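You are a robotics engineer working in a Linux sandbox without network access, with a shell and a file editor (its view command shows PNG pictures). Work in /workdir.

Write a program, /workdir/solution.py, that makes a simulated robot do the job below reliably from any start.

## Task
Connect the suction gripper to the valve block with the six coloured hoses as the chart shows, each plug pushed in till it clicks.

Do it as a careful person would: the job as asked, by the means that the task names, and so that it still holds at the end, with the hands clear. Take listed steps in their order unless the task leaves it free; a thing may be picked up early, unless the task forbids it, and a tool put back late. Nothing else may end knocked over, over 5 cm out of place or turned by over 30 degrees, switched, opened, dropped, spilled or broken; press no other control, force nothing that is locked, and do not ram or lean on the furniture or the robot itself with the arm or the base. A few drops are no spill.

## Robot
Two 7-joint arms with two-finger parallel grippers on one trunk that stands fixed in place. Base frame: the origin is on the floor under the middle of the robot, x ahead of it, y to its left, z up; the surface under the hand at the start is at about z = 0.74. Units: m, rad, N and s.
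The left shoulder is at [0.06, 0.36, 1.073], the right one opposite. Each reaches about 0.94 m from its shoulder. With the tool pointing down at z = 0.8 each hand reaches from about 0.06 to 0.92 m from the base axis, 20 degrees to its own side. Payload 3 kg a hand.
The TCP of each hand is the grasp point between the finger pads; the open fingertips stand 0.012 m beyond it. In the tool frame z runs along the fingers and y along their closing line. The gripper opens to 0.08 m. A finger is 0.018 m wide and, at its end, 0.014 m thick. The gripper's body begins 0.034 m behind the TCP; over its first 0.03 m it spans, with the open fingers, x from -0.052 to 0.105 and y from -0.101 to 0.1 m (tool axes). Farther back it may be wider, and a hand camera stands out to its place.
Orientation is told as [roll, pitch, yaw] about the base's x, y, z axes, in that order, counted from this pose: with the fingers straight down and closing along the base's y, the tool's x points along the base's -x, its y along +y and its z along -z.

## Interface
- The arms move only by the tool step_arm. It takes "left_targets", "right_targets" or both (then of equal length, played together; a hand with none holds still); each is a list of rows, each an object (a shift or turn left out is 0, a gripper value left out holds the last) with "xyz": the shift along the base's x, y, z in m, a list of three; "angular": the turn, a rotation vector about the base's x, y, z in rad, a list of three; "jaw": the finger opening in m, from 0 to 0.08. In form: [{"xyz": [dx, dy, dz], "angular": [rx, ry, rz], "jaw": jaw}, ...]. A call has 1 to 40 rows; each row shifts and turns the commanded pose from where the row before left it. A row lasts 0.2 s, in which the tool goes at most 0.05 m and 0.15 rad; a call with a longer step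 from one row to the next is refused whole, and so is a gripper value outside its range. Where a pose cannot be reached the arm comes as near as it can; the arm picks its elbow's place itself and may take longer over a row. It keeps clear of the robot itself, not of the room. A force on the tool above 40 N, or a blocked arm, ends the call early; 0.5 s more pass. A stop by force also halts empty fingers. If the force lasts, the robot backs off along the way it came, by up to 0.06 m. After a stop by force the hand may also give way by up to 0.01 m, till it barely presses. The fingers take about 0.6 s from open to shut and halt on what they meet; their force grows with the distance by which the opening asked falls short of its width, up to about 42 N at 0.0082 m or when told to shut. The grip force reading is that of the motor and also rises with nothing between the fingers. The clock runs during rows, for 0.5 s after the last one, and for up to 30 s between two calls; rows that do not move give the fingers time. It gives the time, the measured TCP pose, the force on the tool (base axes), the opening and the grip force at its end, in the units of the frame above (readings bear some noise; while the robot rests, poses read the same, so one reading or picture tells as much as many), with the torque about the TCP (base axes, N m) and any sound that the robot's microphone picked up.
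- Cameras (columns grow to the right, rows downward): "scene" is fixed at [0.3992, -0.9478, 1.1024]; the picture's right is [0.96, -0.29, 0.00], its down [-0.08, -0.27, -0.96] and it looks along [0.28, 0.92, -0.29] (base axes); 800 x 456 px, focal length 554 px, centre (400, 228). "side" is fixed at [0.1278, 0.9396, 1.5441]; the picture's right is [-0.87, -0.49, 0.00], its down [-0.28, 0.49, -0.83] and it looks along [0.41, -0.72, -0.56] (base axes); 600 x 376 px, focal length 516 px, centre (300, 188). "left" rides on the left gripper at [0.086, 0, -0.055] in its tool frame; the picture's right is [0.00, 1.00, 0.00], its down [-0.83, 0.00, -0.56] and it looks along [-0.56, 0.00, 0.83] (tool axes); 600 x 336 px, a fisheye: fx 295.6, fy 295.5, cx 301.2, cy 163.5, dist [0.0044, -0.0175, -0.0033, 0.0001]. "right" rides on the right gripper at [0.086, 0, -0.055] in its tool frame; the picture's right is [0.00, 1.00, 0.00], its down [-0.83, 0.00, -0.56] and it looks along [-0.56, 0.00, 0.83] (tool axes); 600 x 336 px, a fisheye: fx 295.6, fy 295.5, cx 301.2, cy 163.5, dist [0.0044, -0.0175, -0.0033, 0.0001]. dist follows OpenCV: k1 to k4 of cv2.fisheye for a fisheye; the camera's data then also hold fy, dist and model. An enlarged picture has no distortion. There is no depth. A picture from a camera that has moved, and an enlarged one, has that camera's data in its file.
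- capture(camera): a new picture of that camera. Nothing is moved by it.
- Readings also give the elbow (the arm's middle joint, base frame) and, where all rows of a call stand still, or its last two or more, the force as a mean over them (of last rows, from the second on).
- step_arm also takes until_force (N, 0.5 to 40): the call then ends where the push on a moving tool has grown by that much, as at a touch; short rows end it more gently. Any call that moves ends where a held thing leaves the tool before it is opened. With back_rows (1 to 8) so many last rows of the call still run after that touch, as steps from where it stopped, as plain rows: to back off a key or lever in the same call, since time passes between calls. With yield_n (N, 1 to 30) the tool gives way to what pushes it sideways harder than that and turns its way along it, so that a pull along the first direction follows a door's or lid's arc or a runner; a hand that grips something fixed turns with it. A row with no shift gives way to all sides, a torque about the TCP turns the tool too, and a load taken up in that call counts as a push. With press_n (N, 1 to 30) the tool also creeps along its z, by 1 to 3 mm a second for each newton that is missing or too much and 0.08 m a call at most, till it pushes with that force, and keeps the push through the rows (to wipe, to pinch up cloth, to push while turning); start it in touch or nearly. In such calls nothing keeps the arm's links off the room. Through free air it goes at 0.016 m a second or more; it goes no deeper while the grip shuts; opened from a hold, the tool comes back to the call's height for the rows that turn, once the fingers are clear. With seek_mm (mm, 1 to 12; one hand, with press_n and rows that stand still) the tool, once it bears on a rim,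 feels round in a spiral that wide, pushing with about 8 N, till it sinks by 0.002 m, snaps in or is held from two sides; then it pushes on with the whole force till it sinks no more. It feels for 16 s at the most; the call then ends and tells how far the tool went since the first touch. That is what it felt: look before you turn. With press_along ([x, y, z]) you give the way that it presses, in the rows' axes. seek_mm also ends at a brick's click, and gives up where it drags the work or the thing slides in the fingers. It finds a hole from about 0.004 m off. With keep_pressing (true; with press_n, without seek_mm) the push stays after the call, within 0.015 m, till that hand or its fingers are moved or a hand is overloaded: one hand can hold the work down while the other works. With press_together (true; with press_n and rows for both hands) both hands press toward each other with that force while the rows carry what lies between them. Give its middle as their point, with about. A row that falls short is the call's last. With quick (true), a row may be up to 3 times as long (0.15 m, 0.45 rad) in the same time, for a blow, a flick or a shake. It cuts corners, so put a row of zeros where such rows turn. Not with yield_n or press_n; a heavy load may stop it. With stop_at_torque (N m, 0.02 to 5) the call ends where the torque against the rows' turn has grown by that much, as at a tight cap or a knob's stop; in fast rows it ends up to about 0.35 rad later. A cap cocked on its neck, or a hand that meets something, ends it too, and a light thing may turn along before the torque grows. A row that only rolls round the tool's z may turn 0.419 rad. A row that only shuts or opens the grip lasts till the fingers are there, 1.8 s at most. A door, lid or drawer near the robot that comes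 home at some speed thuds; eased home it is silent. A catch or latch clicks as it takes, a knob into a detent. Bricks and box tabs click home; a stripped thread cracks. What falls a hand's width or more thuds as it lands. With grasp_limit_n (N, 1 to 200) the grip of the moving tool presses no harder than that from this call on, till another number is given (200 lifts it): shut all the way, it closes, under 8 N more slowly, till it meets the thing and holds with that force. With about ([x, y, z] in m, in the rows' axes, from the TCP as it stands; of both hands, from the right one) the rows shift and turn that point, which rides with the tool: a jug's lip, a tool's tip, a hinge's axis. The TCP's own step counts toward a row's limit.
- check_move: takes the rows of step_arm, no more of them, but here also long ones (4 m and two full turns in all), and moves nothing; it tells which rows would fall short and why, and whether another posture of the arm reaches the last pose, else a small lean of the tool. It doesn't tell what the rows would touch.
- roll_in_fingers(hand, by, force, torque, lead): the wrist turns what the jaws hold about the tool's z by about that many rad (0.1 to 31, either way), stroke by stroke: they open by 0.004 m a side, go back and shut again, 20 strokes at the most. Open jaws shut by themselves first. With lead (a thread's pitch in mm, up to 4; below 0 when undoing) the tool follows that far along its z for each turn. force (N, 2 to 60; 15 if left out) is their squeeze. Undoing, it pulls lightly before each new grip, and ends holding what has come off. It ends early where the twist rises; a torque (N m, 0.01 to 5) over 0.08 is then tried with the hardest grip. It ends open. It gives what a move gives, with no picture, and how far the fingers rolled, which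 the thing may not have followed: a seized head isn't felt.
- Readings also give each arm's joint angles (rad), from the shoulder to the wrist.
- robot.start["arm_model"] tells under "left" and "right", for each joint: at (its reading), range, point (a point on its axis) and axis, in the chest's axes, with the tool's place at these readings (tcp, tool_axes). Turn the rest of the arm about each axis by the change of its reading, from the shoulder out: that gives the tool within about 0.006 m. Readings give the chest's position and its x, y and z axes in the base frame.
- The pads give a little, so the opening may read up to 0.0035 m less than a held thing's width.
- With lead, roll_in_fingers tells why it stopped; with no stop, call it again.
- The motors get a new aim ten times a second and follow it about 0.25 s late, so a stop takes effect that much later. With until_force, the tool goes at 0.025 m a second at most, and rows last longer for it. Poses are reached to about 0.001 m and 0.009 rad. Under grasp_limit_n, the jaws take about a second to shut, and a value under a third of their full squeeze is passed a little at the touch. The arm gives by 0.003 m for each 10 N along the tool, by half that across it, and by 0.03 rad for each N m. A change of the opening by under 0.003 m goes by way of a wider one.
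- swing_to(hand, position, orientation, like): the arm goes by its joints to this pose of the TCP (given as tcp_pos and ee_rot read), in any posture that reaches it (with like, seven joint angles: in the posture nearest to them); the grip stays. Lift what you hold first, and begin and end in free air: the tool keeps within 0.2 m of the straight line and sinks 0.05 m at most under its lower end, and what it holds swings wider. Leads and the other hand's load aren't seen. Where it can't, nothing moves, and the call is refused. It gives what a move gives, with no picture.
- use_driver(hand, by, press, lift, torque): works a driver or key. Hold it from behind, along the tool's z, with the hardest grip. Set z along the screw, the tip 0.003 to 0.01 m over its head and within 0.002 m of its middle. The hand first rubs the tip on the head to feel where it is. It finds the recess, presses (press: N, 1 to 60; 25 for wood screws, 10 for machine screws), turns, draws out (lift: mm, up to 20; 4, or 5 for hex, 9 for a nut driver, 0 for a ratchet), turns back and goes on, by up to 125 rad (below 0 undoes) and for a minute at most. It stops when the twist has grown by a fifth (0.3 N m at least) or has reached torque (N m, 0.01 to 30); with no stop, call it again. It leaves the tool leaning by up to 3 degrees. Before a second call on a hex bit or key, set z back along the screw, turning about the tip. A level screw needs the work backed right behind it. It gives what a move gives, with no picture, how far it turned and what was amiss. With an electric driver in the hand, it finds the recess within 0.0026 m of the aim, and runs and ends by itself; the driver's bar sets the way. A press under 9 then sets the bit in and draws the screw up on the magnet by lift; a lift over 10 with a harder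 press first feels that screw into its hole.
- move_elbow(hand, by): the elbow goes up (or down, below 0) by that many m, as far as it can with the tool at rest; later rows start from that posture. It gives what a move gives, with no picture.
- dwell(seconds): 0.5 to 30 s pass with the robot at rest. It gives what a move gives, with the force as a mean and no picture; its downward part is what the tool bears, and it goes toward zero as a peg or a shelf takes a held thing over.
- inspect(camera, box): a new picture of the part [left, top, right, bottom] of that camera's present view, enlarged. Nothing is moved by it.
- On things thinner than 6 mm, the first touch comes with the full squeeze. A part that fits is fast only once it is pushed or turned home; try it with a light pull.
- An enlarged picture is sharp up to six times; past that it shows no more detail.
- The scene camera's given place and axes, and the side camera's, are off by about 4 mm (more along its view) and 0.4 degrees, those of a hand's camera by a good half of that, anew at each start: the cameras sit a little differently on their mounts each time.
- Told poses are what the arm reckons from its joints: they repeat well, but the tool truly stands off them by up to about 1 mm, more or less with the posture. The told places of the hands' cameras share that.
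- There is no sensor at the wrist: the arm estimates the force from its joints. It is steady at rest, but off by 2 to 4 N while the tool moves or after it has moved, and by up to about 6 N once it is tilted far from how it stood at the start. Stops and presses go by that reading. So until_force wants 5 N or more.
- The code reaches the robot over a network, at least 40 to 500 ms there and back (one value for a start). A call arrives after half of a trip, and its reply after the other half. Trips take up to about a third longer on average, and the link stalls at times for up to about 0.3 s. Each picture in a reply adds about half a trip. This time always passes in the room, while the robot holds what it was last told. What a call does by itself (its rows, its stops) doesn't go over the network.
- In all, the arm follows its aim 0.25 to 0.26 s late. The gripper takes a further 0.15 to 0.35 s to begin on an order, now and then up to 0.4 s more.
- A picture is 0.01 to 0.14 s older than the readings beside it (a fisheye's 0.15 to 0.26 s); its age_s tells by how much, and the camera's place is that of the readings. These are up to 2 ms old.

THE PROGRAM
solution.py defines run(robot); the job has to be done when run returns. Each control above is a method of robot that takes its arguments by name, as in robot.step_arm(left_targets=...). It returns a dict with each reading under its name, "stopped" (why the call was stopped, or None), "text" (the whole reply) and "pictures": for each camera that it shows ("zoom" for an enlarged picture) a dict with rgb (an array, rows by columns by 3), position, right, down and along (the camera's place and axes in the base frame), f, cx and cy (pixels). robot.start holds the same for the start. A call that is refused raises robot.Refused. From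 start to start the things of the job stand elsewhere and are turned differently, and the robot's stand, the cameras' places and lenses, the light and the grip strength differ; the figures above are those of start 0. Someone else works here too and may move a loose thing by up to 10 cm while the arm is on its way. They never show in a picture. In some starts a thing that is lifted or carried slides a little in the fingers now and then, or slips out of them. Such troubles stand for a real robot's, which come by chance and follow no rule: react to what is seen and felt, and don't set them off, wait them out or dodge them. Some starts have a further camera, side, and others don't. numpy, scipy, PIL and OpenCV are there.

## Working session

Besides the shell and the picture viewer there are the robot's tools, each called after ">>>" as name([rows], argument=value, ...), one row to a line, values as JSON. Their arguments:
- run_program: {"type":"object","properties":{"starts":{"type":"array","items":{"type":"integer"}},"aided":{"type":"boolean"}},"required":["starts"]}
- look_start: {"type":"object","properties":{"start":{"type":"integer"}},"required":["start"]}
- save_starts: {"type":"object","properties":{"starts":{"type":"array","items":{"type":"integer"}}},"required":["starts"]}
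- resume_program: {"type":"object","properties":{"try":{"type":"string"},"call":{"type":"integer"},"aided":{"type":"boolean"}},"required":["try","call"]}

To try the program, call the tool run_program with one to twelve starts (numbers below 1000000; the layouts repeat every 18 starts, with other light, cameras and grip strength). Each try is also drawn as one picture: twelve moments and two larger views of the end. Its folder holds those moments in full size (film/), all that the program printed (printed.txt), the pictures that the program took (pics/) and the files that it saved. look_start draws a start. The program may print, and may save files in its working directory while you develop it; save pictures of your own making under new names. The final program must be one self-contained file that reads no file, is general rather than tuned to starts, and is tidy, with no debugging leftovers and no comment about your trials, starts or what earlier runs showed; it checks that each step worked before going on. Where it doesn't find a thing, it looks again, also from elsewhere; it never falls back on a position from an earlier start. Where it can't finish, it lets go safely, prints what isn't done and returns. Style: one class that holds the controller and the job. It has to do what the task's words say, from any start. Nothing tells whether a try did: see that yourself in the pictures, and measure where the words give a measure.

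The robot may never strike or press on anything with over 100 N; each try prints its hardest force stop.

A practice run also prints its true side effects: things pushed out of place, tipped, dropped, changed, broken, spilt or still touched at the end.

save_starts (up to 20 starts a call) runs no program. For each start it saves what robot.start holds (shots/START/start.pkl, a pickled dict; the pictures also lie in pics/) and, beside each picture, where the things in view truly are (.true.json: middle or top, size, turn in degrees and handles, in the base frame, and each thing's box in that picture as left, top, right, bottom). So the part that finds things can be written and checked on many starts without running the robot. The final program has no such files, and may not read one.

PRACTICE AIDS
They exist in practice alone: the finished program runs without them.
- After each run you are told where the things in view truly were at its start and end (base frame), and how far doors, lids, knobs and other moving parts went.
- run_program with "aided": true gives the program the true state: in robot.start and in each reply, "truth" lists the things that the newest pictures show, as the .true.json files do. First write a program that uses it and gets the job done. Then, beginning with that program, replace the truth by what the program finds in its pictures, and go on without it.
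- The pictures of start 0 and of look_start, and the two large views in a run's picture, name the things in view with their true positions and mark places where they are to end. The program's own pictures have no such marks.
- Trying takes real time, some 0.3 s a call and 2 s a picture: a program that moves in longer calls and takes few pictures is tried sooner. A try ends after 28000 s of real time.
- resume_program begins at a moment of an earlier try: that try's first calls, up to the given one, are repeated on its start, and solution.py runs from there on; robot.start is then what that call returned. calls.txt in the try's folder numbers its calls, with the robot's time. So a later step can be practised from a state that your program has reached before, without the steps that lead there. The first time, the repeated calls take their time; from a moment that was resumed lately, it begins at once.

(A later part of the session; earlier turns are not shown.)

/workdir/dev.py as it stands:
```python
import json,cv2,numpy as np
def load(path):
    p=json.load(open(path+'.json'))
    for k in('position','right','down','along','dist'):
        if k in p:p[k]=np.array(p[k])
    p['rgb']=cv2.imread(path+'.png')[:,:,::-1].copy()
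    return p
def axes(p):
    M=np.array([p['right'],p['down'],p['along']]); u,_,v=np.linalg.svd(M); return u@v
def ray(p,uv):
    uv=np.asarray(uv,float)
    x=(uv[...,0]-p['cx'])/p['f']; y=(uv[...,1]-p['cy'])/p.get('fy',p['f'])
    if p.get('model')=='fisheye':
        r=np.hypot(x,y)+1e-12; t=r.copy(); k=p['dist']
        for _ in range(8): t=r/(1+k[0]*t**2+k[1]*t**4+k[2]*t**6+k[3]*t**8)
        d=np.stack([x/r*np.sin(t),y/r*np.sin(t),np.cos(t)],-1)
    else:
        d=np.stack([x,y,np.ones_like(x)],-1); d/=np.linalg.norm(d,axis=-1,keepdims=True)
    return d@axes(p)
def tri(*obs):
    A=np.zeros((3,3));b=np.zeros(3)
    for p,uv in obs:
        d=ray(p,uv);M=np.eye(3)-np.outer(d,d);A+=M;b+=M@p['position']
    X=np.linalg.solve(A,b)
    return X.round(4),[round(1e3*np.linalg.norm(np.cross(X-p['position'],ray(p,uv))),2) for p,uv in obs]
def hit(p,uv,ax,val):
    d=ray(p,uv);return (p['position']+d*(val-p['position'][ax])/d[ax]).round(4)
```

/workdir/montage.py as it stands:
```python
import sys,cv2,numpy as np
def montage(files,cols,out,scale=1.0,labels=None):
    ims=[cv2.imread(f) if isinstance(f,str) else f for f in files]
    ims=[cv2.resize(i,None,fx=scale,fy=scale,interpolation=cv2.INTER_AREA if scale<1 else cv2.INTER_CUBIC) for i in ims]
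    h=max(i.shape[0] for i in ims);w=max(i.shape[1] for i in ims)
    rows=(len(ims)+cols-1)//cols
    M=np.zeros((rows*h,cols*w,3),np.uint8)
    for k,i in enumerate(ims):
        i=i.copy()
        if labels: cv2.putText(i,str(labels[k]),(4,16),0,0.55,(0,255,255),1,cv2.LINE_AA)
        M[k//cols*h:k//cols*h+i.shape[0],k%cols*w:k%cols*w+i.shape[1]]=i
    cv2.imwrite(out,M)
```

```bash
cd /workdir
cat > xlib.py <<'E'
import numpy as np, time
from scipy.spatial.transform import Rotation as Rot
R0=np.diag([-1.,1,-1])
def ori(yaw=0,tilt=0,roll=0):
    return Rot.from_euler('ZXY',[yaw,roll,-tilt]).as_matrix()@R0
class X:
    def __init__(s,robot): s.robot=robot; s.r=robot.start
    def pose(s,h): return np.array(s.r[h+'_tcp_pos']), Rot.from_euler('xyz',s.r[h+'_ee_rot']).as_matrix()@R0
    def log(s,tag,h):
        r=s.r
        extra=[l for l in r['text'].split('\n') if not l.startswith(('left','right','chest','clock'))]
        print(tag,r['clock'],h[0],r[h+'_tcp_pos'],r[h+'_ee_rot'],'F',r[h+'_force'],'T',r[h+'_ft_torque'],'w',r[h+'_width'],r[h+'_grip_force'],r['stopped'],extra)
    def step(s,tag,**kw):
        t=time.time(); s.r=s.robot.step_arm(**kw)
        for h in('left','right'):
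            if h+'_targets' in kw: s.log('%s(%.1f)'%(tag,time.time()-t),h)
    def move(s,tag,speed=0.04,kw={},**tg):
        n=1; d={}
        for h,t in tg.items():
            p,R=t[:2]
            p0,Ra=s.pose(h)
            dp=np.array(p)-p0; w=Rot.from_matrix(R@Ra.T).as_rotvec()
            n=max(n,int(np.ceil(max(np.linalg.norm(dp)/speed,np.linalg.norm(w)/0.12)))); d[h]=dp,w,({'jaw':t[2]} if len(t)>2 else {})
        s.step(tag,**{h+'_targets':[{'xyz':list(dp/n),'angular':list(w/n),**j}]*n for h,(dp,w,j) in d.items()},**kw)
    def cap(s,c): return s.robot.capture(camera=c)
    def zoom(s,c,b): return s.robot.inspect(camera=c,box=b)
E
cat xlib.py > solution.py; cat >> solution.py <<'E'
def run(robot):
    x=X(robot); T=0.26
    def do(h,c,yaw,port):
        u=np.array([np.cos(yaw),np.sin(yaw),0]); g=np.array(c)-0.009*u; g[2]=0.7545
        R=ori(yaw,T)
        x.move('above',**{h:(g+[0,0,0.06],R,0.03)})
        x.cap(h)
        x.move('down',speed=0.02,**{h:(g,R)})
        x.move('down2',speed=0.02,**{h:(g,R)})
        x.zoom('scene',[250,150,550,400])
        x.step('close',**{h+'_targets':[{'jaw':0.0}]})
        x.zoom(h,[240,190,360,310])
        x.move('lift',**{h:(g+[0,0,0.08],R)})
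        x.cap('scene')
        R=ori(0,T); pre=np.array(port)+[-0.033-0.012,0,0.0075]
        x.move('carry',**{h:(pre+[-0.03,0,0.05],R)})
        x.move('pre',**{h:(pre,R)})
        x.move('pre2',**{h:(pre,R)})
        x.cap(h); x.zoom(h,[240,190,360,310]); x.zoom('scene',[330,130,630,380])
        for k in range(9):
            x.step('in',**{h+'_targets':[{'xyz':[0.0035,0,0]}]})
            if abs(x.r[h+'_force'][0])>28: break
        x.zoom(h,[240,190,360,310]); x.zoom('scene',[330,130,630,380])
        for k in range(3):
            x.step('out',**{h+'_targets':[{'xyz':[-0.003,0,0]}]})
            if x.r[h+'_force'][0]>6: break
        x.step('open',**{h+'_targets':[{'jaw':0.022}]})
        p,R=x.pose(h)
        x.move('up',**{h:(p+[-0.02,0,0.15],R)})
        x.cap(h); x.cap('scene')
    do('left',[0.572,0.337,0.747],np.radians(89),[0.780,0.2123,0.775])
    do('right',[0.566,-0.286,0.747],np.radians(-91),[0.773,-0.157,0.776])
E
```

```text
(no output)
```

>>> run_program(starts=[0], aided=true)

```text
start 0: the program ran to its end; ended at 54 s after 66 calls; force stops 1, the hardest at 56 N; side effects: none; picture: runs/003_start0/film.png
truly, at the start (base frame, m): blue hose middle [0.671, -0.115, 0.743]; blue hose plug middle [0.652, 0.196, 0.747], turned -176.0 degrees; blue hose plug middle [0.692, -0.426, 0.747], turned -170.0 degrees; red hose middle [0.569, 0.025, 0.743]; red hose plug middle [0.572, 0.337, 0.747], turned 179.0 degrees; red hose plug middle [0.566, -0.286, 0.747], turned 179.0 degrees; yellow hose middle [0.693, -0.051, 0.743]; yellow hose plug middle [0.685, 0.261, 0.747], turned -179.0 degrees; yellow hose plug middle [0.72, -0.361, 0.747], turned -170.0 degrees; green hose middle [0.615, -0.155, 0.744]; green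 hose plug middle [0.602, 0.156, 0.747], turned -177.0 degrees; green hose plug middle [0.623, -0.466, 0.747], turned -178.0 degrees; black hose middle [0.735, -0.095, 0.743]; black hose plug middle [0.74, 0.217, 0.747], turned 179.0 degrees; black hose plug middle [0.73, -0.406, 0.747], turned 179.0 degrees; orange hose middle [0.631, 0.024, 0.743]
truly, at the end (base frame, m): blue hose middle [0.671, -0.115, 0.743]; blue hose plug middle [0.652, 0.196, 0.747], turned -176.0 degrees; blue hose plug middle [0.692, -0.426, 0.747], turned -170.0 degrees; red hose middle [0.599, 0.002, 0.75]; red hose plug middle [0.764, 0.212, 0.775], turned 90.0 degrees; red hose plug middle [0.573, -0.297, 0.747], turned -179.0 degrees; yellow hose middle [0.693, -0.051, 0.743]; yellow hose plug middle [0.685, 0.261, 0.747], turned -179.0 degrees; yellow hose plug middle [0.72, -0.361, 0.747], turned -170.0 degrees; green hose middle [0.615, -0.155, 0.744]; green hose plug middle [0.604, 0.156, 0.747], turned -179.0 degrees; green hose plug middle [0.622, -0.467, 0.747], turned -178.0 degrees; black hose middle [0.735, -0.095, 0.743]; black hose plug middle [0.74, 0.217, 0.747], turned 179.0 degrees; black hose plug middle [0.73, -0.406, 0.747], turned 179.0 degrees; orange hose middle [0.631, 0.024, 0.743]
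 None ['stops so far: 1, the hardest at 56 N']
pre2(0.7) 40.9 r [0.7281, -0.1568, 0.7832] [0.004, -0.262, 0.002] F [0.7, -0.7, 0.5] T [0.15, -0.06, -0.09] w 0.0 32.4 None ['stops so far: 1, the hardest at 56 N']
in(0.7) 42.2 r [0.7318, -0.1577, 0.7834] [0.005, -0.262, 0.002] F [0.2, -0.1, -0.7] T [-0.06, -0.06, -0.09] w 0.0 32.6 None ['stops so far: 1, the hardest at 56 N']
in(0.5) 43.0 r [0.7349, -0.1577, 0.7832] [0.004, -0.26, 0.002] F [0.6, -0.4, -0.6] T [0.0, 0.04, 0.07] w 0.0 31.8 None ['stops so far: 1, the hardest at 56 N']
in(0.5) 43.8 r [0.7386, -0.1578, 0.7831] [0.004, -0.26, 0.002] F [0.3, -0.3, -0.5] T [-0.02, 0.01, 0.24] w 0.0 32.9 None ['stops so far: 1, the hardest at 56 N']
in(0.5) 44.6 r [0.7417, -0.1576, 0.7834] [0.004, -0.26, 0.002] F [-0.2, -0.2, -0.2] T [0.04, -0.2, 0.17] w 0.0 32.2 None ['stops so far: 1, the hardest at 56 N']
in(0.7) 45.5 r [0.7458, -0.1575, 0.7839] [0.004, -0.262, 0.002] F [0.1, 0.0, -0.1] T [-0.06, -0.06, 0.08] w 0.0 32.4 None ['stops so far: 1, the hardest at 56 N']
in(0.5) 46.2 r [0.749, -0.1572, 0.7835] [0.004, -0.26, 0.002] F [0.0, -0.1, 0.4] T [-0.03, -0.18, -0.1] w 0.0 32.6 None ['stops so far: 1, the hardest at 56 N']
in(1.2) 47.0 r [0.7526, -0.1574, 0.7835] [0.004, -0.26, 0.002] F [-0.1, 0.0, 0.9] T [-0.13, -0.19, -0.05] w 0.0 32.5 None ['stops so far: 1, the hardest at 56 N']
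in(0.6) 47.8 r [0.7561, -0.1575, 0.7833] [0.004, -0.262, 0.002] F [-0.5, -1.3, 0.8] T [-0.1, -0.25, 0.09] w 0.0 32.6 None ['stops so far: 1, the hardest at 56 N']
in(0.5) 48.6 r [0.7596, -0.1575, 0.7832] [0.004, -0.26, 0.002] F [-0.7, -1.1, 0.1] T [0.08, -0.15, -0.15] w 0.0 32.0 None ['stops so far: 1, the hardest at 56 N']
out(0.6) 49.7 r [0.7563, -0.1576, 0.7834] [0.004, -0.262, 0.002] F [-0.5, -0.5, 0.1] T [0.07, -0.08, 0.01] w 0.0 32.6 None ['stops so far: 1, the hardest at 56 N']
out(0.5) 50.5 r [0.7538, -0.1573, 0.7829] [0.004, -0.262, 0.002] F [-0.6, -0.2, 0.5] T [0.03, -0.37, 0.1] w 0.0 32.4 None ['stops so far: 1, the hardest at 56 N']
out(0.5) 51.3 r [0.7507, -0.1574, 0.7839] [-0.004, -0.26, 0.004] F [-0.2, -0.8, -0.4] T [-0.04, -0.23, 0.13] w 0.0 32.0 None ['stops so far: 1, the hardest at 56 N']
open(1.1) 52.5 r [0.7505, -0.1574, 0.7834] [-0.004, -0.26, 0.004] F [-0.3, -0.3, -0.4] T [-0.1, -0.21, 0.12] w 0.0219 0.0 None ['stops so far: 1, the hardest at 56 N']
up(0.9) 53.9 r [0.7301, -0.1577, 0.9326] [-0.004, -0.26, 0.004] F [0.6, -0.5, 0.3] T [0.09, -0.18, -0.11] w 0.0219 0.0 None ['stops so far: 1, the hardest at 56 N']
```

```bash
cd /workdir; head -24 runs/003_start0/printed.txt | cut -c1-260; ls runs/003_start0/pics/*.png | xargs -n1 basename | tr '\n' ' '; python3 -c "
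from montage import *
import glob
f=sorted(glob.glob('runs/003_start0/pics/*.png'))[4:]
montage(f[:11]+f[-1:],4,'v/a.png',scale=0.6,labels=[a[-14:] for a in f[:11]+f[-1:]])
"
```

```text
above(2.7) 3.4 l [0.5713, 0.3283, 0.8134] [-0.002, -0.258, 1.557] F [1.7, 0.7, 0.9] T [-0.16, 0.39, 0.01] w 0.0301 0.0 None []
down(1.1) 4.7 l [0.5717, 0.3272, 0.7561] [-0.002, -0.26, 1.553] F [1.0, 0.5, -0.2] T [-0.11, 0.21, 0.01] w 0.0301 0.0 None []
down2(0.9) 5.7 l [0.5723, 0.3278, 0.7547] [0.005, -0.262, 1.552] F [1.2, -0.1, 1.8] T [-0.11, 0.18, 0.12] w 0.0301 0.1 None []
close(1.5) 7.0 l [0.5728, 0.3277, 0.7546] [0.002, -0.262, 1.551] F [3.1, 0.5, 2.2] T [-0.22, 0.24, -0.06] w 0.0121 42.0 None []
lift(2.6) 8.2 l [0.5701, 0.3284, 0.8326] [0.005, -0.262, 1.55] F [2.9, 0.6, -0.5] T [-0.06, 0.32, -0.07] w 0.0121 42.2 None []
carry(7.5) 11.6 l [0.7063, 0.2133, 0.8338] [-0.005, -0.257, 0.002] F [1.5, -0.3, -0.5] T [-0.16, 0.48, 0.03] w 0.0122 42.2 None []
pre(2.6) 12.5 l [0.7345, 0.2115, 0.7824] [0.002, -0.26, 0.0] F [1.5, -0.8, -0.3] T [0.06, 0.25, 0.03] w 0.0122 41.9 None []
pre2(2.3) 13.3 l [0.7353, 0.2132, 0.782] [0.003, -0.26, 0.002] F [1.2, -0.9, 0.2] T [0.04, 0.24, 0.07] w 0.0122 42.3 None []
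in(2.0) 14.6 l [0.7386, 0.2132, 0.7819] [0.003, -0.26, 0.002] F [0.7, -0.9, 0.0] T [-0.03, 0.3, 0.06] w 0.0122 42.2 None []
in(1.9) 15.4 l [0.7418, 0.2124, 0.7821] [0.003, -0.26, 0.002] F [0.9, -1.5, -0.2] T [-0.07, 0.27, 0.16] w 0.0122 41.8 None []
in(1.6) 16.2 l [0.7448, 0.2122, 0.7828] [0.003, -0.262, 0.0] F [-2.5, -0.8, 2.3] T [-0.14, 0.14, 0.01] w 0.0122 41.5 None []
in(1.3) 17.0 l [0.7482, 0.2125, 0.7831] [0.003, -0.26, -0.002] F [-3.8, -1.4, 2.6] T [-0.2, 0.18, 0.03] w 0.0122 41.8 None []
in(1.2) 17.8 l [0.7501, 0.2121, 0.7828] [0.003, -0.259, -0.002] F [-9.6, -0.9, 3.8] T [-0.08, 0.2, 0.23] w 0.0122 41.9 None []
in(1.4) 18.6 l [0.7541, 0.2124, 0.7831] [0.003, -0.26, 0.0] F [-8.5, 0.1, 3.9] T [-0.25, 0.1, -0.03] w 0.0122 41.8 None ['heard: snap']
in(1.7) 19.4 l [0.7545, 0.2124, 0.7831] [0.006, -0.255, -0.002] F [-17.6, 0.5, 5.7] T [-0.17, 0.29, 0.09] w 0.0122 41.5 None []
in(0.9) 20.1 l [0.7545, 0.2122, 0.7831] [0.007, -0.248, -0.002] F [-26.8, 1.3, 8.2] T [-0.08, 0.38, 0.21] w 0.0122 42.1 None []
in(1.1) 20.9 l [0.7554, 0.2121, 0.7824] [0.009, -0.241, 0.0] F [-37.1, 2.4, 9.9] T [0.02, 0.35, 0.07] w 0.0126 42.1 None []
out(1.2) 22.0 l [0.7555, 0.2122, 0.7821] [0.007, -0.244, 0.0] F [-26.6, 0.8, 6.7] T [0.0, 0.28, 0.01] w 0.0124 41.9 None []
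out(0.9) 22.8 l [0.7554, 0.2122, 0.782] [0.005, -0.249, 0.0] F [-16.3, -0.4, 4.0] T [-0.02, 0.24, 0.06] w 0.0124 42.3 None []
out(1.4) 23.6 l [0.7553, 0.2122, 0.7819] [0.003, -0.253, 0.0] F [-5.9, -1.0, 0.9] T [0.0, 0.26, 0.07] w 0.0124 41.7 None []
open(2.2) 25.2 l [0.7553, 0.2122, 0.782] [0.003, -0.251, 0.0] F [0.8, -0.5, -0.9] T [0.05, 0.27, -0.01] w 0.0224 0.1 None []
up(0.9) 26.6 l [0.7371, 0.2128, 0.9323] [0.002, -0.26, 0.0] F [1.4, -0.7, -0.4] T [-0.03, 0.33, -0.01] w 0.0224 0.0 None []
above(2.0) 30.4 r [0.566, -0.2778, 0.8147] [-0.003, -0.255, -1.589] F [-0.1, 0.4, -0.5] T [-0.06, -0.11, 0.06] w 0.0296 0.1 None []
down(1.5) 32.0 r [0.5693, -0.2775, 0.7661] [0.031, -0.256, -1.602] F [-1.7, -7.3, 28.3] T [-0.04, -1.01, -0.13] w 0.0296 0.0 None []
000_left.png 000_right.png 000_scene.png 000_side.png 002_left.png 006_zoom.png 008_zoom.png 010_scene.png 015_left.png 016_zoom.png 017_zoom.png 028_zoom.png 029_zoom.png 036_left.png 037_scene.png 039_right.png 043_zoom.png 045_zoom.png 047_scene.png 052_right.png 053_zoom.png 054_zoom.png 065_zoom.png 066_zoom.png 073_right.png 074_scene.png 
```

View /workdir/v/a.png

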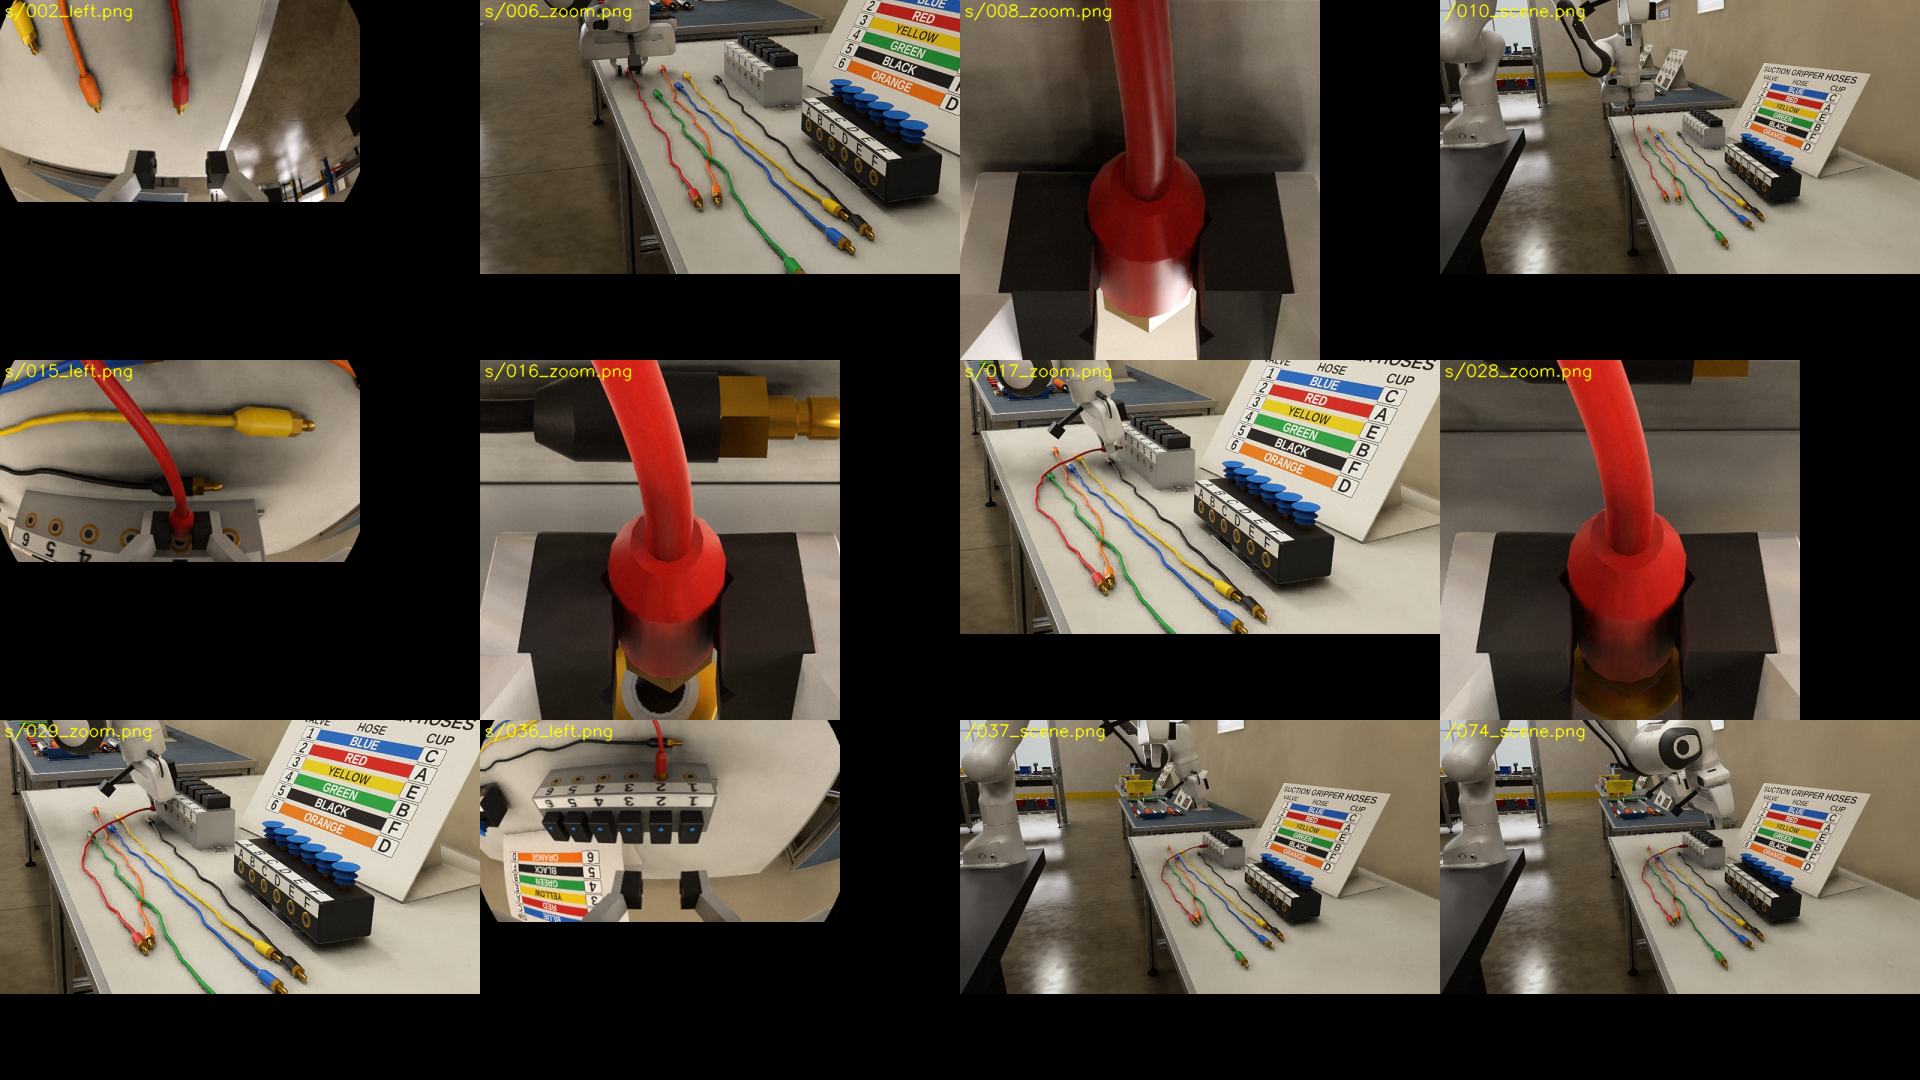

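```bash
cd /workdir
python3 - <<'E'
s=open('/workdir/xlib.py').read()
s=s.replace("def __init__(s,robot): s.robot=robot; s.r=robot.start","def __init__(s,robot):\n        s.robot=robot; s.r=robot.start; s.cmd={h:s.pose(h) for h in('left','right')}; s.f=open('log.txt','w')")
s=s.replace("r['stopped'],extra)","r['stopped'],extra,file=s.f,flush=True)")
s=s.replace("""            if h+'_targets' in kw: s.log""","""            if h+'_targets' in kw:
                p,R=s.cmd[h]
                for row in kw[h+'_targets']:
                    p=p+row.get('xyz',[0,0,0]); R=Rot.from_rotvec(row.get('angular',[0,0,0])).as_matrix()@R
                s.cmd[h]=(p,R)
                if s.r['stopped'] or 'press_n' in kw or np.linalg.norm(p-s.pose(h)[0])>0.012: s.cmd[h]=s.pose(h)
                s.log""")
s=s.replace("p0,Ra=s.pose(h)","p0,Ra=s.cmd[h]")
open('/workdir/xlib.py','w').write(s)
E
cat xlib.py > solution.py; cat >> solution.py <<'E'
def run(robot):
    x=X(robot); T=0.26; U={'until_force':6}
    h='left'
    # camera's lowest point
    for t in (0.45,0.7):
        x.move('a',left=([0.68,0.52,0.84],ori(0,t),0.0))
        x.move('camtouch%s'%t,speed=0.01,kw=U,left=([0.68,0.52,0.745],ori(0,t)))
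    x.move('a',left=([0.68,0.52,0.80],ori(0,T),0.03))
    x.move('tiptouch',speed=0.01,kw=U,left=([0.68,0.52,0.745],ori(0,T)))
    x.move('a',left=([0.68,0.52,0.80],ori(0,0),0.03))
    x.move('tiptouch0',speed=0.01,kw=U,left=([0.68,0.52,0.745],ori(0,0)))
    # hand back against the valve block's end
    x.move('a',left=([0.70,0.36,0.764],ori(0,0),0.0))
    x.move('backtouch',speed=0.01,kw=U,left=([0.80,0.36,0.764],ori(0,0)))
    x.move('a',left=([0.70,0.36,0.764],ori(0,0),0.0))
    x.move('a',left=([0.70,0.42,0.764],ori(0,0),0.0))
    x.move('a',left=([0.80,0.42,0.764],ori(0,0),0.0))
    x.move('sidetouch',speed=0.01,kw=U,left=([0.80,0.30,0.764],ori(0,0)))
    x.move('a',left=([0.76,0.42,0.85],ori(0,0),0.0))
    # tolerance
    c=[0.572,0.337,0.747]; yaw=np.radians(89); port=[0.780,0.2123,0.775]
    u=np.array([np.cos(yaw),np.sin(yaw),0]); g=np.array(c)-0.009*u; g[2]=0.7545
    R=ori(yaw,T)
    x.move('above',**{h:(g+[0,0,0.06],R,0.03)})
    x.move('down',speed=0.02,**{h:(g,R)})
    x.step('close',**{h+'_targets':[{'jaw':0.0}]})
    x.move('lift',**{h:(g+[0,0,0.08],R)})
    R=ori(0,T); pre=np.array(port)+[-0.042,0,0.0075]
    x.move('carry',**{h:(pre+[-0.03,0,0.05],R)})
    for off in ([0,0.002,0],[0,-0.003,0],[0,0.004,0],[0,0,0.002],[0,0,-0.003],[0,0,0.004],[0,0.006,0]):
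        x.move('pre%s'%off,**{h:(pre+off,R)})
        x.move('push',speed=0.003,**{h:(pre+off+[0.0115,0,0],R)})
        x.move('back',**{h:(pre+off,R)})
    x.step('seek',left_targets=[{}]*3,press_n=18,seek_mm=6,press_along=[1,0,0])
    print(x.r['text'][-400:],file=x.f)
    x.step('rest',left_targets=[{}]*2)
    for k in range(5):
        x.step('out',**{h+'_targets':[{'xyz':[-0.003,0,0]}]})
        if x.r[h+'_force'][0]>14: break
    x.step('open',**{h+'_targets':[{'jaw':0.022}]})
    p,R=x.pose(h)
    x.move('up',**{h:(p+[-0.1,0.1,0.2],R)})
    # drag black by its middle
    h='right'; g=np.array([0.738,-0.05,0.7535]); R=ori(-np.pi/2,0)
    x.move('above',right=(g+[0,0,0.08],R,0.03))
    x.cap(h)
    x.move('down',speed=0.02,kw=U,right=(g,R))
    x.step('close',**{h+'_targets':[{'jaw':0.0}]})
    x.move('lift',right=(g+[0,0,0.06],R)); x.cap('scene')
    x.move('lift',right=(g+[0,0,0.14],R)); x.cap('scene')
    x.move('lift',right=(g+[-0.1,0,0.14],R)); x.cap('scene')
    x.move('lift',right=(g+[-0.1,0,0.015],R)); x.cap('scene')
    x.move('lift',right=(g+[-0.1,-0.1,0.015],R)); x.cap('scene')
    x.step('open',**{h+'_targets':[{'jaw':0.022}]})
    x.move('up',right=(g+[-0.15,-0.1,0.3],R)); x.cap('scene')
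E
```

```text
(no output)
```

>>> run_program(starts=[0])

```text
start 0: the program ran to its end; ended at 100 s after 67 calls; force stops 1, the hardest at 40 N; side effects: none; picture: runs/004_start0/film.png
truly, at the start (base frame, m): blue hose middle [0.671, -0.115, 0.743]; blue hose plug middle [0.652, 0.196, 0.747], turned -176.0 degrees; blue hose plug middle [0.692, -0.426, 0.747], turned -170.0 degrees; red hose middle [0.569, 0.025, 0.743]; red hose plug middle [0.572, 0.337, 0.747], turned 179.0 degrees; red hose plug middle [0.566, -0.286, 0.747], turned 179.0 degrees; yellow hose middle [0.693, -0.051, 0.743]; yellow hose plug middle [0.685, 0.261, 0.747], turned -179.0 degrees; yellow hose plug middle [0.72, -0.361, 0.747], turned -170.0 degrees; green hose middle [0.615, -0.155, 0.744]; green hose plug middle [0.602, 0.156, 0.747], turned -177.0 degrees; green hose plug middle [0.623, -0.466, 0.747], turned -178.0 degrees; black hose middle [0.735, -0.095, 0.743]; black hose plug middle [0.74, 0.217, 0.747], turned 179.0 degrees; black hose plug middle [0.73, -0.406, 0.747], turned 179.0 degrees; orange hose middle [0.631, 0.024, 0.743]
truly, at the end (base frame, m): blue hose middle [0.671, -0.115, 0.743]; blue hose plug middle [0.652, 0.196, 0.747], turned -177.0 degrees; blue hose plug middle [0.692, -0.426, 0.747], turned -170.0 degrees; red hose middle [0.597, 0.004, 0.748]; red hose plug middle [0.74, 0.255, 0.747], turned 127.0 degrees; red hose plug middle [0.579, -0.297, 0.747], turned -177.0 degrees; yellow hose middle [0.693, -0.051, 0.743]; yellow hose plug middle [0.685, 0.261, 0.747], turned -179.0 degrees; yellow hose plug middle [0.719, -0.361, 0.747], turned -169.0 degrees; green hose middle [0.615, -0.155, 0.745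]; green hose plug middle [0.606, 0.156, 0.747], turned -177.0 degrees; green hose plug middle [0.624, -0.467, 0.747], turned -178.0 degrees; black hose middle [0.688, -0.183, 0.747]; black hose plug middle [0.705, 0.107, 0.747], turned 161.0 degrees; black hose plug middle [0.828, -0.44, 0.747], turned -138.0 degrees; orange hose middle [0.631, 0.024, 0.743]
```

```bash
cd /workdir; grep -v '^a(\|^pre\|^back(\|^above\|^lift' runs/004_start0/log.txt | cut -c1-330; python3 -c "
from montage import *
import glob
f=sorted(glob.glob('runs/004_start0/pics/*scene.png'))[1:]
montage([cv2.imread(a)[100:,200:700] for a in f],3,'v/a.png')
"
```

```text
camtouch0.45(3.8) 7.4 l [0.6807, 0.5201, 0.7551] [-0.003, -0.445, 0.004] F [2.1, 0.1, 0.2] T [-0.19, 0.41, 0.02] w 0.0 20.3 stopped in row 10 (left hand): the force on the tool changed by as much as was asked; the commanded pose now lies on the row's line, as far along as the tool got ["stopped in row 10 (left hand): the force o
camtouch0.7(3.0) 12.6 l [0.6794, 0.5202, 0.764] [0.007, -0.698, -0.003] F [2.2, -0.4, 0.6] T [0.03, 0.43, 0.14] w 0.0 20.6 stopped in row 9 (left hand): the force on the tool changed by as much as was asked; the commanded pose now lies on the row's line, as far along as the tool got ["stopped in row 9 (left hand): the force on t
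tiptouch(2.2) 16.7 l [0.6802, 0.5206, 0.7545] [-0.005, -0.263, -0.004] F [1.4, 0.6, 0.2] T [-0.25, 0.32, 0.03] w 0.0299 0.1 stopped in row 6 (left hand): the force on the tool passed its limit at 40 N (the readings are from after the stop); the commanded pose is now the measured one ['stops so far: 1, the hardest at 40 N', 'stop
tiptouch0(2.8) 20.8 l [0.6803, 0.5198, 0.7526] [0.0, -0.002, -0.003] F [1.1, -0.2, 0.5] T [-0.1, 0.16, -0.14] w 0.0299 0.1 stopped in row 6 (left hand): the force on the tool changed by as much as was asked; the commanded pose now lies on the row's line, as far along as the tool got ['stops so far: 1, the hardest at 40 N', "stop
backtouch(2.3) 25.8 l [0.7567, 0.3601, 0.7644] [0.0, -0.004, -0.003] F [1.0, 0.3, 0.6] T [-0.2, 0.23, 0.01] w 0.0 33.0 stopped in row 8 (left hand): the force on the tool changed by as much as was asked; the commanded pose now lies on the row's line, as far along as the tool got ['stops so far: 1, the hardest at 40 N', "stopped 
sidetouch(2.4) 31.7 l [0.8, 0.3807, 0.7641] [-0.002, 0.003, 0.009] F [1.2, 1.9, -0.2] T [-0.21, 0.28, 0.01] w 0.0 31.9 stopped in row 6 (left hand): the force on the tool changed by as much as was asked; the commanded pose now lies on the row's line, as far along as the tool got ['stops so far: 1, the hardest at 40 N', "stopped 
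down(1.8) 38.3 l [0.5725, 0.3265, 0.7546] [0.0, -0.26, 1.553] F [1.5, 2.0, 2.7] T [-0.27, 0.38, 0.09] w 0.0299 0.1 None ['stops so far: 1, the hardest at 40 N']
close(1.5) 39.5 l [0.5727, 0.3266, 0.7546] [0.0, -0.26, 1.552] F [1.6, 1.2, 0.4] T [-0.15, 0.39, -0.01] w 0.0121 42.0 None ['stops so far: 1, the hardest at 40 N']
carry(7.7) 43.9 l [0.7093, 0.2118, 0.832] [0.005, -0.265, -0.005] F [0.0, 0.6, 0.0] T [-0.4, 0.24, -0.08] w 0.0121 41.9 None ['stops so far: 1, the hardest at 40 N']
push(4.9) 47.1 l [0.7481, 0.2126, 0.7828] [0.007, -0.258, -0.007] F [-6.7, 0.8, 1.1] T [-0.36, 0.21, -0.07] w 0.0122 42.1 None ['stops so far: 1, the hardest at 40 N']
push(4.1) 50.1 l [0.7419, 0.2089, 0.7801] [0.009, -0.248, -0.004] F [-28.2, 3.0, 5.2] T [-0.24, 0.17, -0.1] w 0.0121 41.9 None ['stops so far: 1, the hardest at 40 N']
push(5.2) 53.0 l [0.7478, 0.2127, 0.7812] [0.005, -0.255, -0.01] F [-7.7, -3.7, -0.7] T [-0.38, 0.29, 0.02] w 0.0122 41.8 None ['stops so far: 1, the hardest at 40 N']
push(4.6) 56.0 l [0.7485, 0.2125, 0.7821] [0.007, -0.255, -0.004] F [-5.3, 1.6, -0.8] T [-0.16, 0.38, 0.12] w 0.0124 41.9 None ['stops so far: 1, the hardest at 40 N']
push(4.8) 59.2 l [0.7479, 0.2122, 0.7803] [0.007, -0.258, -0.003] F [-8.6, 2.2, 4.1] T [-0.11, 0.28, 0.05] w 0.0126 41.8 None ['stops so far: 1, the hardest at 40 N']
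push(4.2) 62.2 l [0.7483, 0.2123, 0.7817] [0.009, -0.246, -0.005] F [-3.7, 1.2, -5.9] T [-0.4, 0.62, 0.01] w 0.0126 42.2 None ['stops so far: 1, the hardest at 40 N']
push(3.9) 65.3 l [0.7418, 0.2174, 0.781] [0.009, -0.25, -0.004] F [-28.1, 1.7, 4.8] T [-0.02, 0.29, 0.13] w 0.0124 41.5 None ['stops so far: 1, the hardest at 40 N']
seek(20.1) 72.5 l [0.7545, 0.2125, 0.7831] [0.01, -0.232, -0.01] F [1.3, 0.3, -0.5] T [-0.19, 0.29, 0.05] w 0.0124 41.8 stopped in row 3 (left hand): it sank and bears again, or is held from two sides; the commanded pose is now the measured one ['the left tool went since the first touch: [0.013, -0.0055, 0.0008]', 'heard: snap',
s allow a turn about the tool's z of: [4.538, -2.443]
the left tool went since the first touch: [0.013, -0.0055, 0.0008]
chest position: [0.0001, -0.0001, 1.0732]
chest axes: [[1.0, 0.0, 0.0], [0.0, 1.0, 0.0], [0.0, 0.0, 1.0]]
heard: snap
stops so far: 1, the hardest at 40 N
stopped in row 3 (left hand): it sank and bears again, or is held from two sides; the commanded pose is now the measured one
rest(2.5) 73.5 l [0.7545, 0.2125, 0.7831] [0.01, -0.232, -0.01] F [1.6, 0.3, -0.1] T [-0.18, 0.25, 0.06] w 0.0124 41.8 None ['stops so far: 1, the hardest at 40 N']
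out(1.5) 74.2 l [0.7544, 0.2125, 0.783] [0.009, -0.235, -0.01] F [8.4, 0.2, -2.0] T [-0.16, 0.24, -0.03] w 0.0124 41.9 None ['stops so far: 1, the hardest at 40 N']
out(2.3) 75.0 l [0.7518, 0.2126, 0.7831] [0.009, -0.235, -0.01] F [11.2, -0.8, -2.7] T [-0.13, 0.23, 0.14] w 0.0124 41.6 None ['stops so far: 1, the hardest at 40 N']
out(3.0) 75.8 l [0.7467, 0.2126, 0.783] [0.011, -0.234, -0.01] F [6.0, 0.7, -1.6] T [-0.14, 0.33, -0.01] w 0.0124 41.8 None ['stops so far: 1, the hardest at 40 N']
out(2.3) 76.6 l [0.7425, 0.2128, 0.7831] [0.011, -0.232, -0.01] F [2.9, -0.3, -1.0] T [-0.06, 0.39, 0.03] w 0.0124 42.0 None ['heard: pop', 'stops so far: 1, the hardest at 40 N']
out(2.6) 77.4 l [0.7402, 0.2123, 0.7831] [0.011, -0.234, -0.01] F [2.8, -0.3, -1.1] T [-0.11, 0.54, -0.06] w 0.0124 41.9 None ['stops so far: 1, the hardest at 40 N']
open(3.6) 78.8 l [0.74, 0.2123, 0.7831] [0.011, -0.232, -0.01] F [2.2, -0.5, -0.5] T [-0.18, 0.44, -0.09] w 0.0224 0.1 None ['stops so far: 1, the hardest at 40 N']
up(2.8) 80.8 l [0.6395, 0.3126, 0.9823] [0.009, -0.234, -0.01] F [1.3, -0.2, -0.7] T [0.04, 0.35, 0.06] w 0.0224 0.1 None ['stops so far: 1, the hardest at 40 N']
down(3.4) 88.2 r [0.7374, -0.0498, 0.7523] [0.002, 0.002, -1.573] F [0.1, -0.6, 0.4] T [0.06, -0.08, 0.1] w 0.0299 0.1 None ['stops so far: 1, the hardest at 40 N']
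close(2.0) 89.3 r [0.7374, -0.0499, 0.7521] [0.002, 0.0, -1.573] F [-0.1, -0.8, 0.5] T [0.08, -0.04, 0.06] w 0.0032 41.9 None ['stops so far: 1, the hardest at 40 N']
open(4.4) 97.3 r [0.6378, -0.1492, 0.7679] [0.002, 0.002, -1.573] F [0.2, -0.8, 0.9] T [0.06, -0.04, -0.08] w 0.0223 0.1 None ['stops so far: 1, the hardest at 40 N']
up(3.9) 99.5 r [0.5873, -0.1496, 1.0519] [0.002, 0.0, -1.573] F [0.1, 0.1, 0.1] T [-0.15, -0.18, 0.02] w 0.0223 0.0 None ['stops so far: 1, the hardest at 40 N']
```

View /workdir/v/a.png

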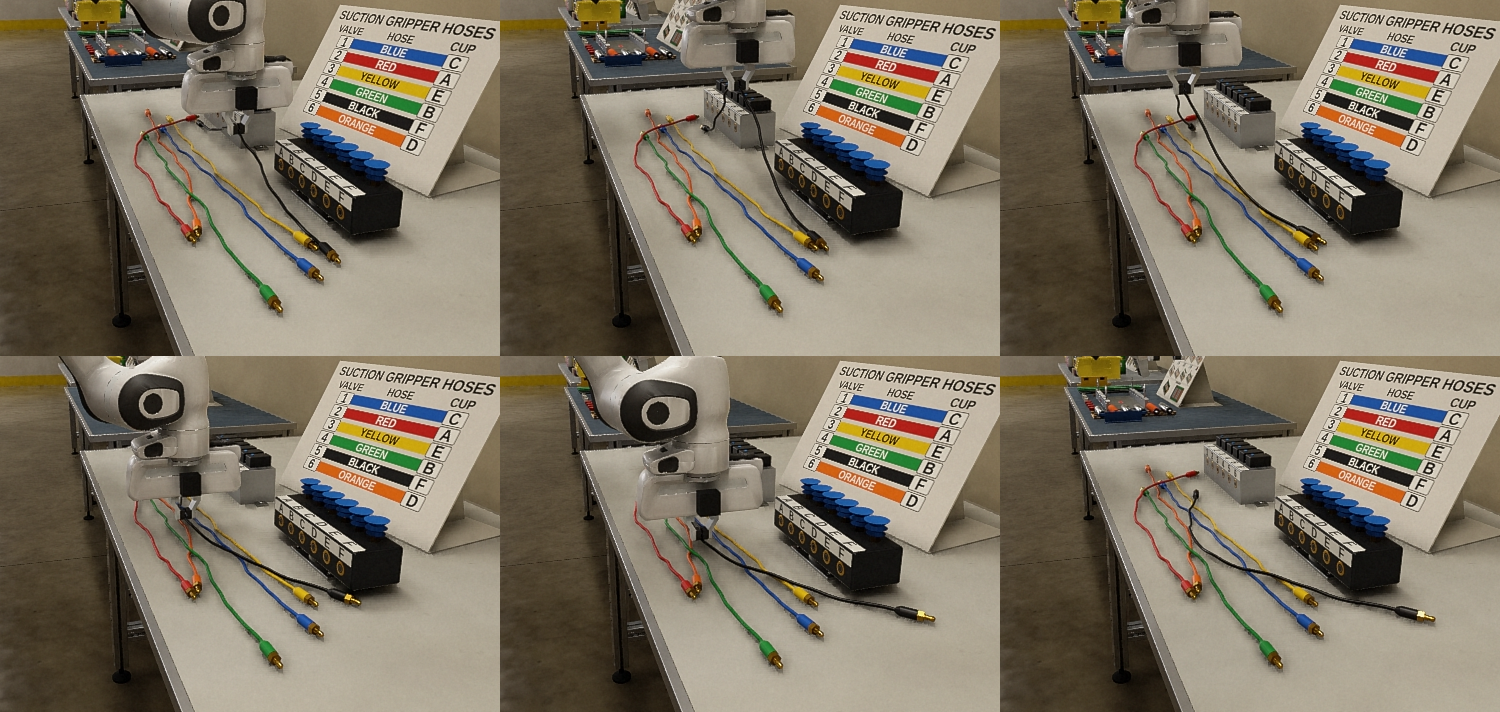

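```bash
cd /workdir
cat xlib.py > solution.py; cat >> solution.py <<'E'
def run(robot):
    x=X(robot); t0=time.time()
    x.move('survey',left=([0.54,0.25,1.03],ori(0,-0.1)),right=([0.54,-0.27,1.03],ori(0,-0.1)))
    x.cap('left');x.cap('right')
    x.move('blocks',left=([0.66,0.17,0.90],ori(0,0.1)),right=([0.66,-0.25,0.90],ori(0,0.1)))
    x.cap('left');x.cap('right')
    x.move('chart',left=([0.62,0.22,1.0],ori(0,0.45)),right=([0.62,-0.12,1.0],ori(0,0.45)))
    x.cap('left');x.cap('right')
    print(round(t0%10000),round(time.time()%10000))
E
```

```text
(no output)
```

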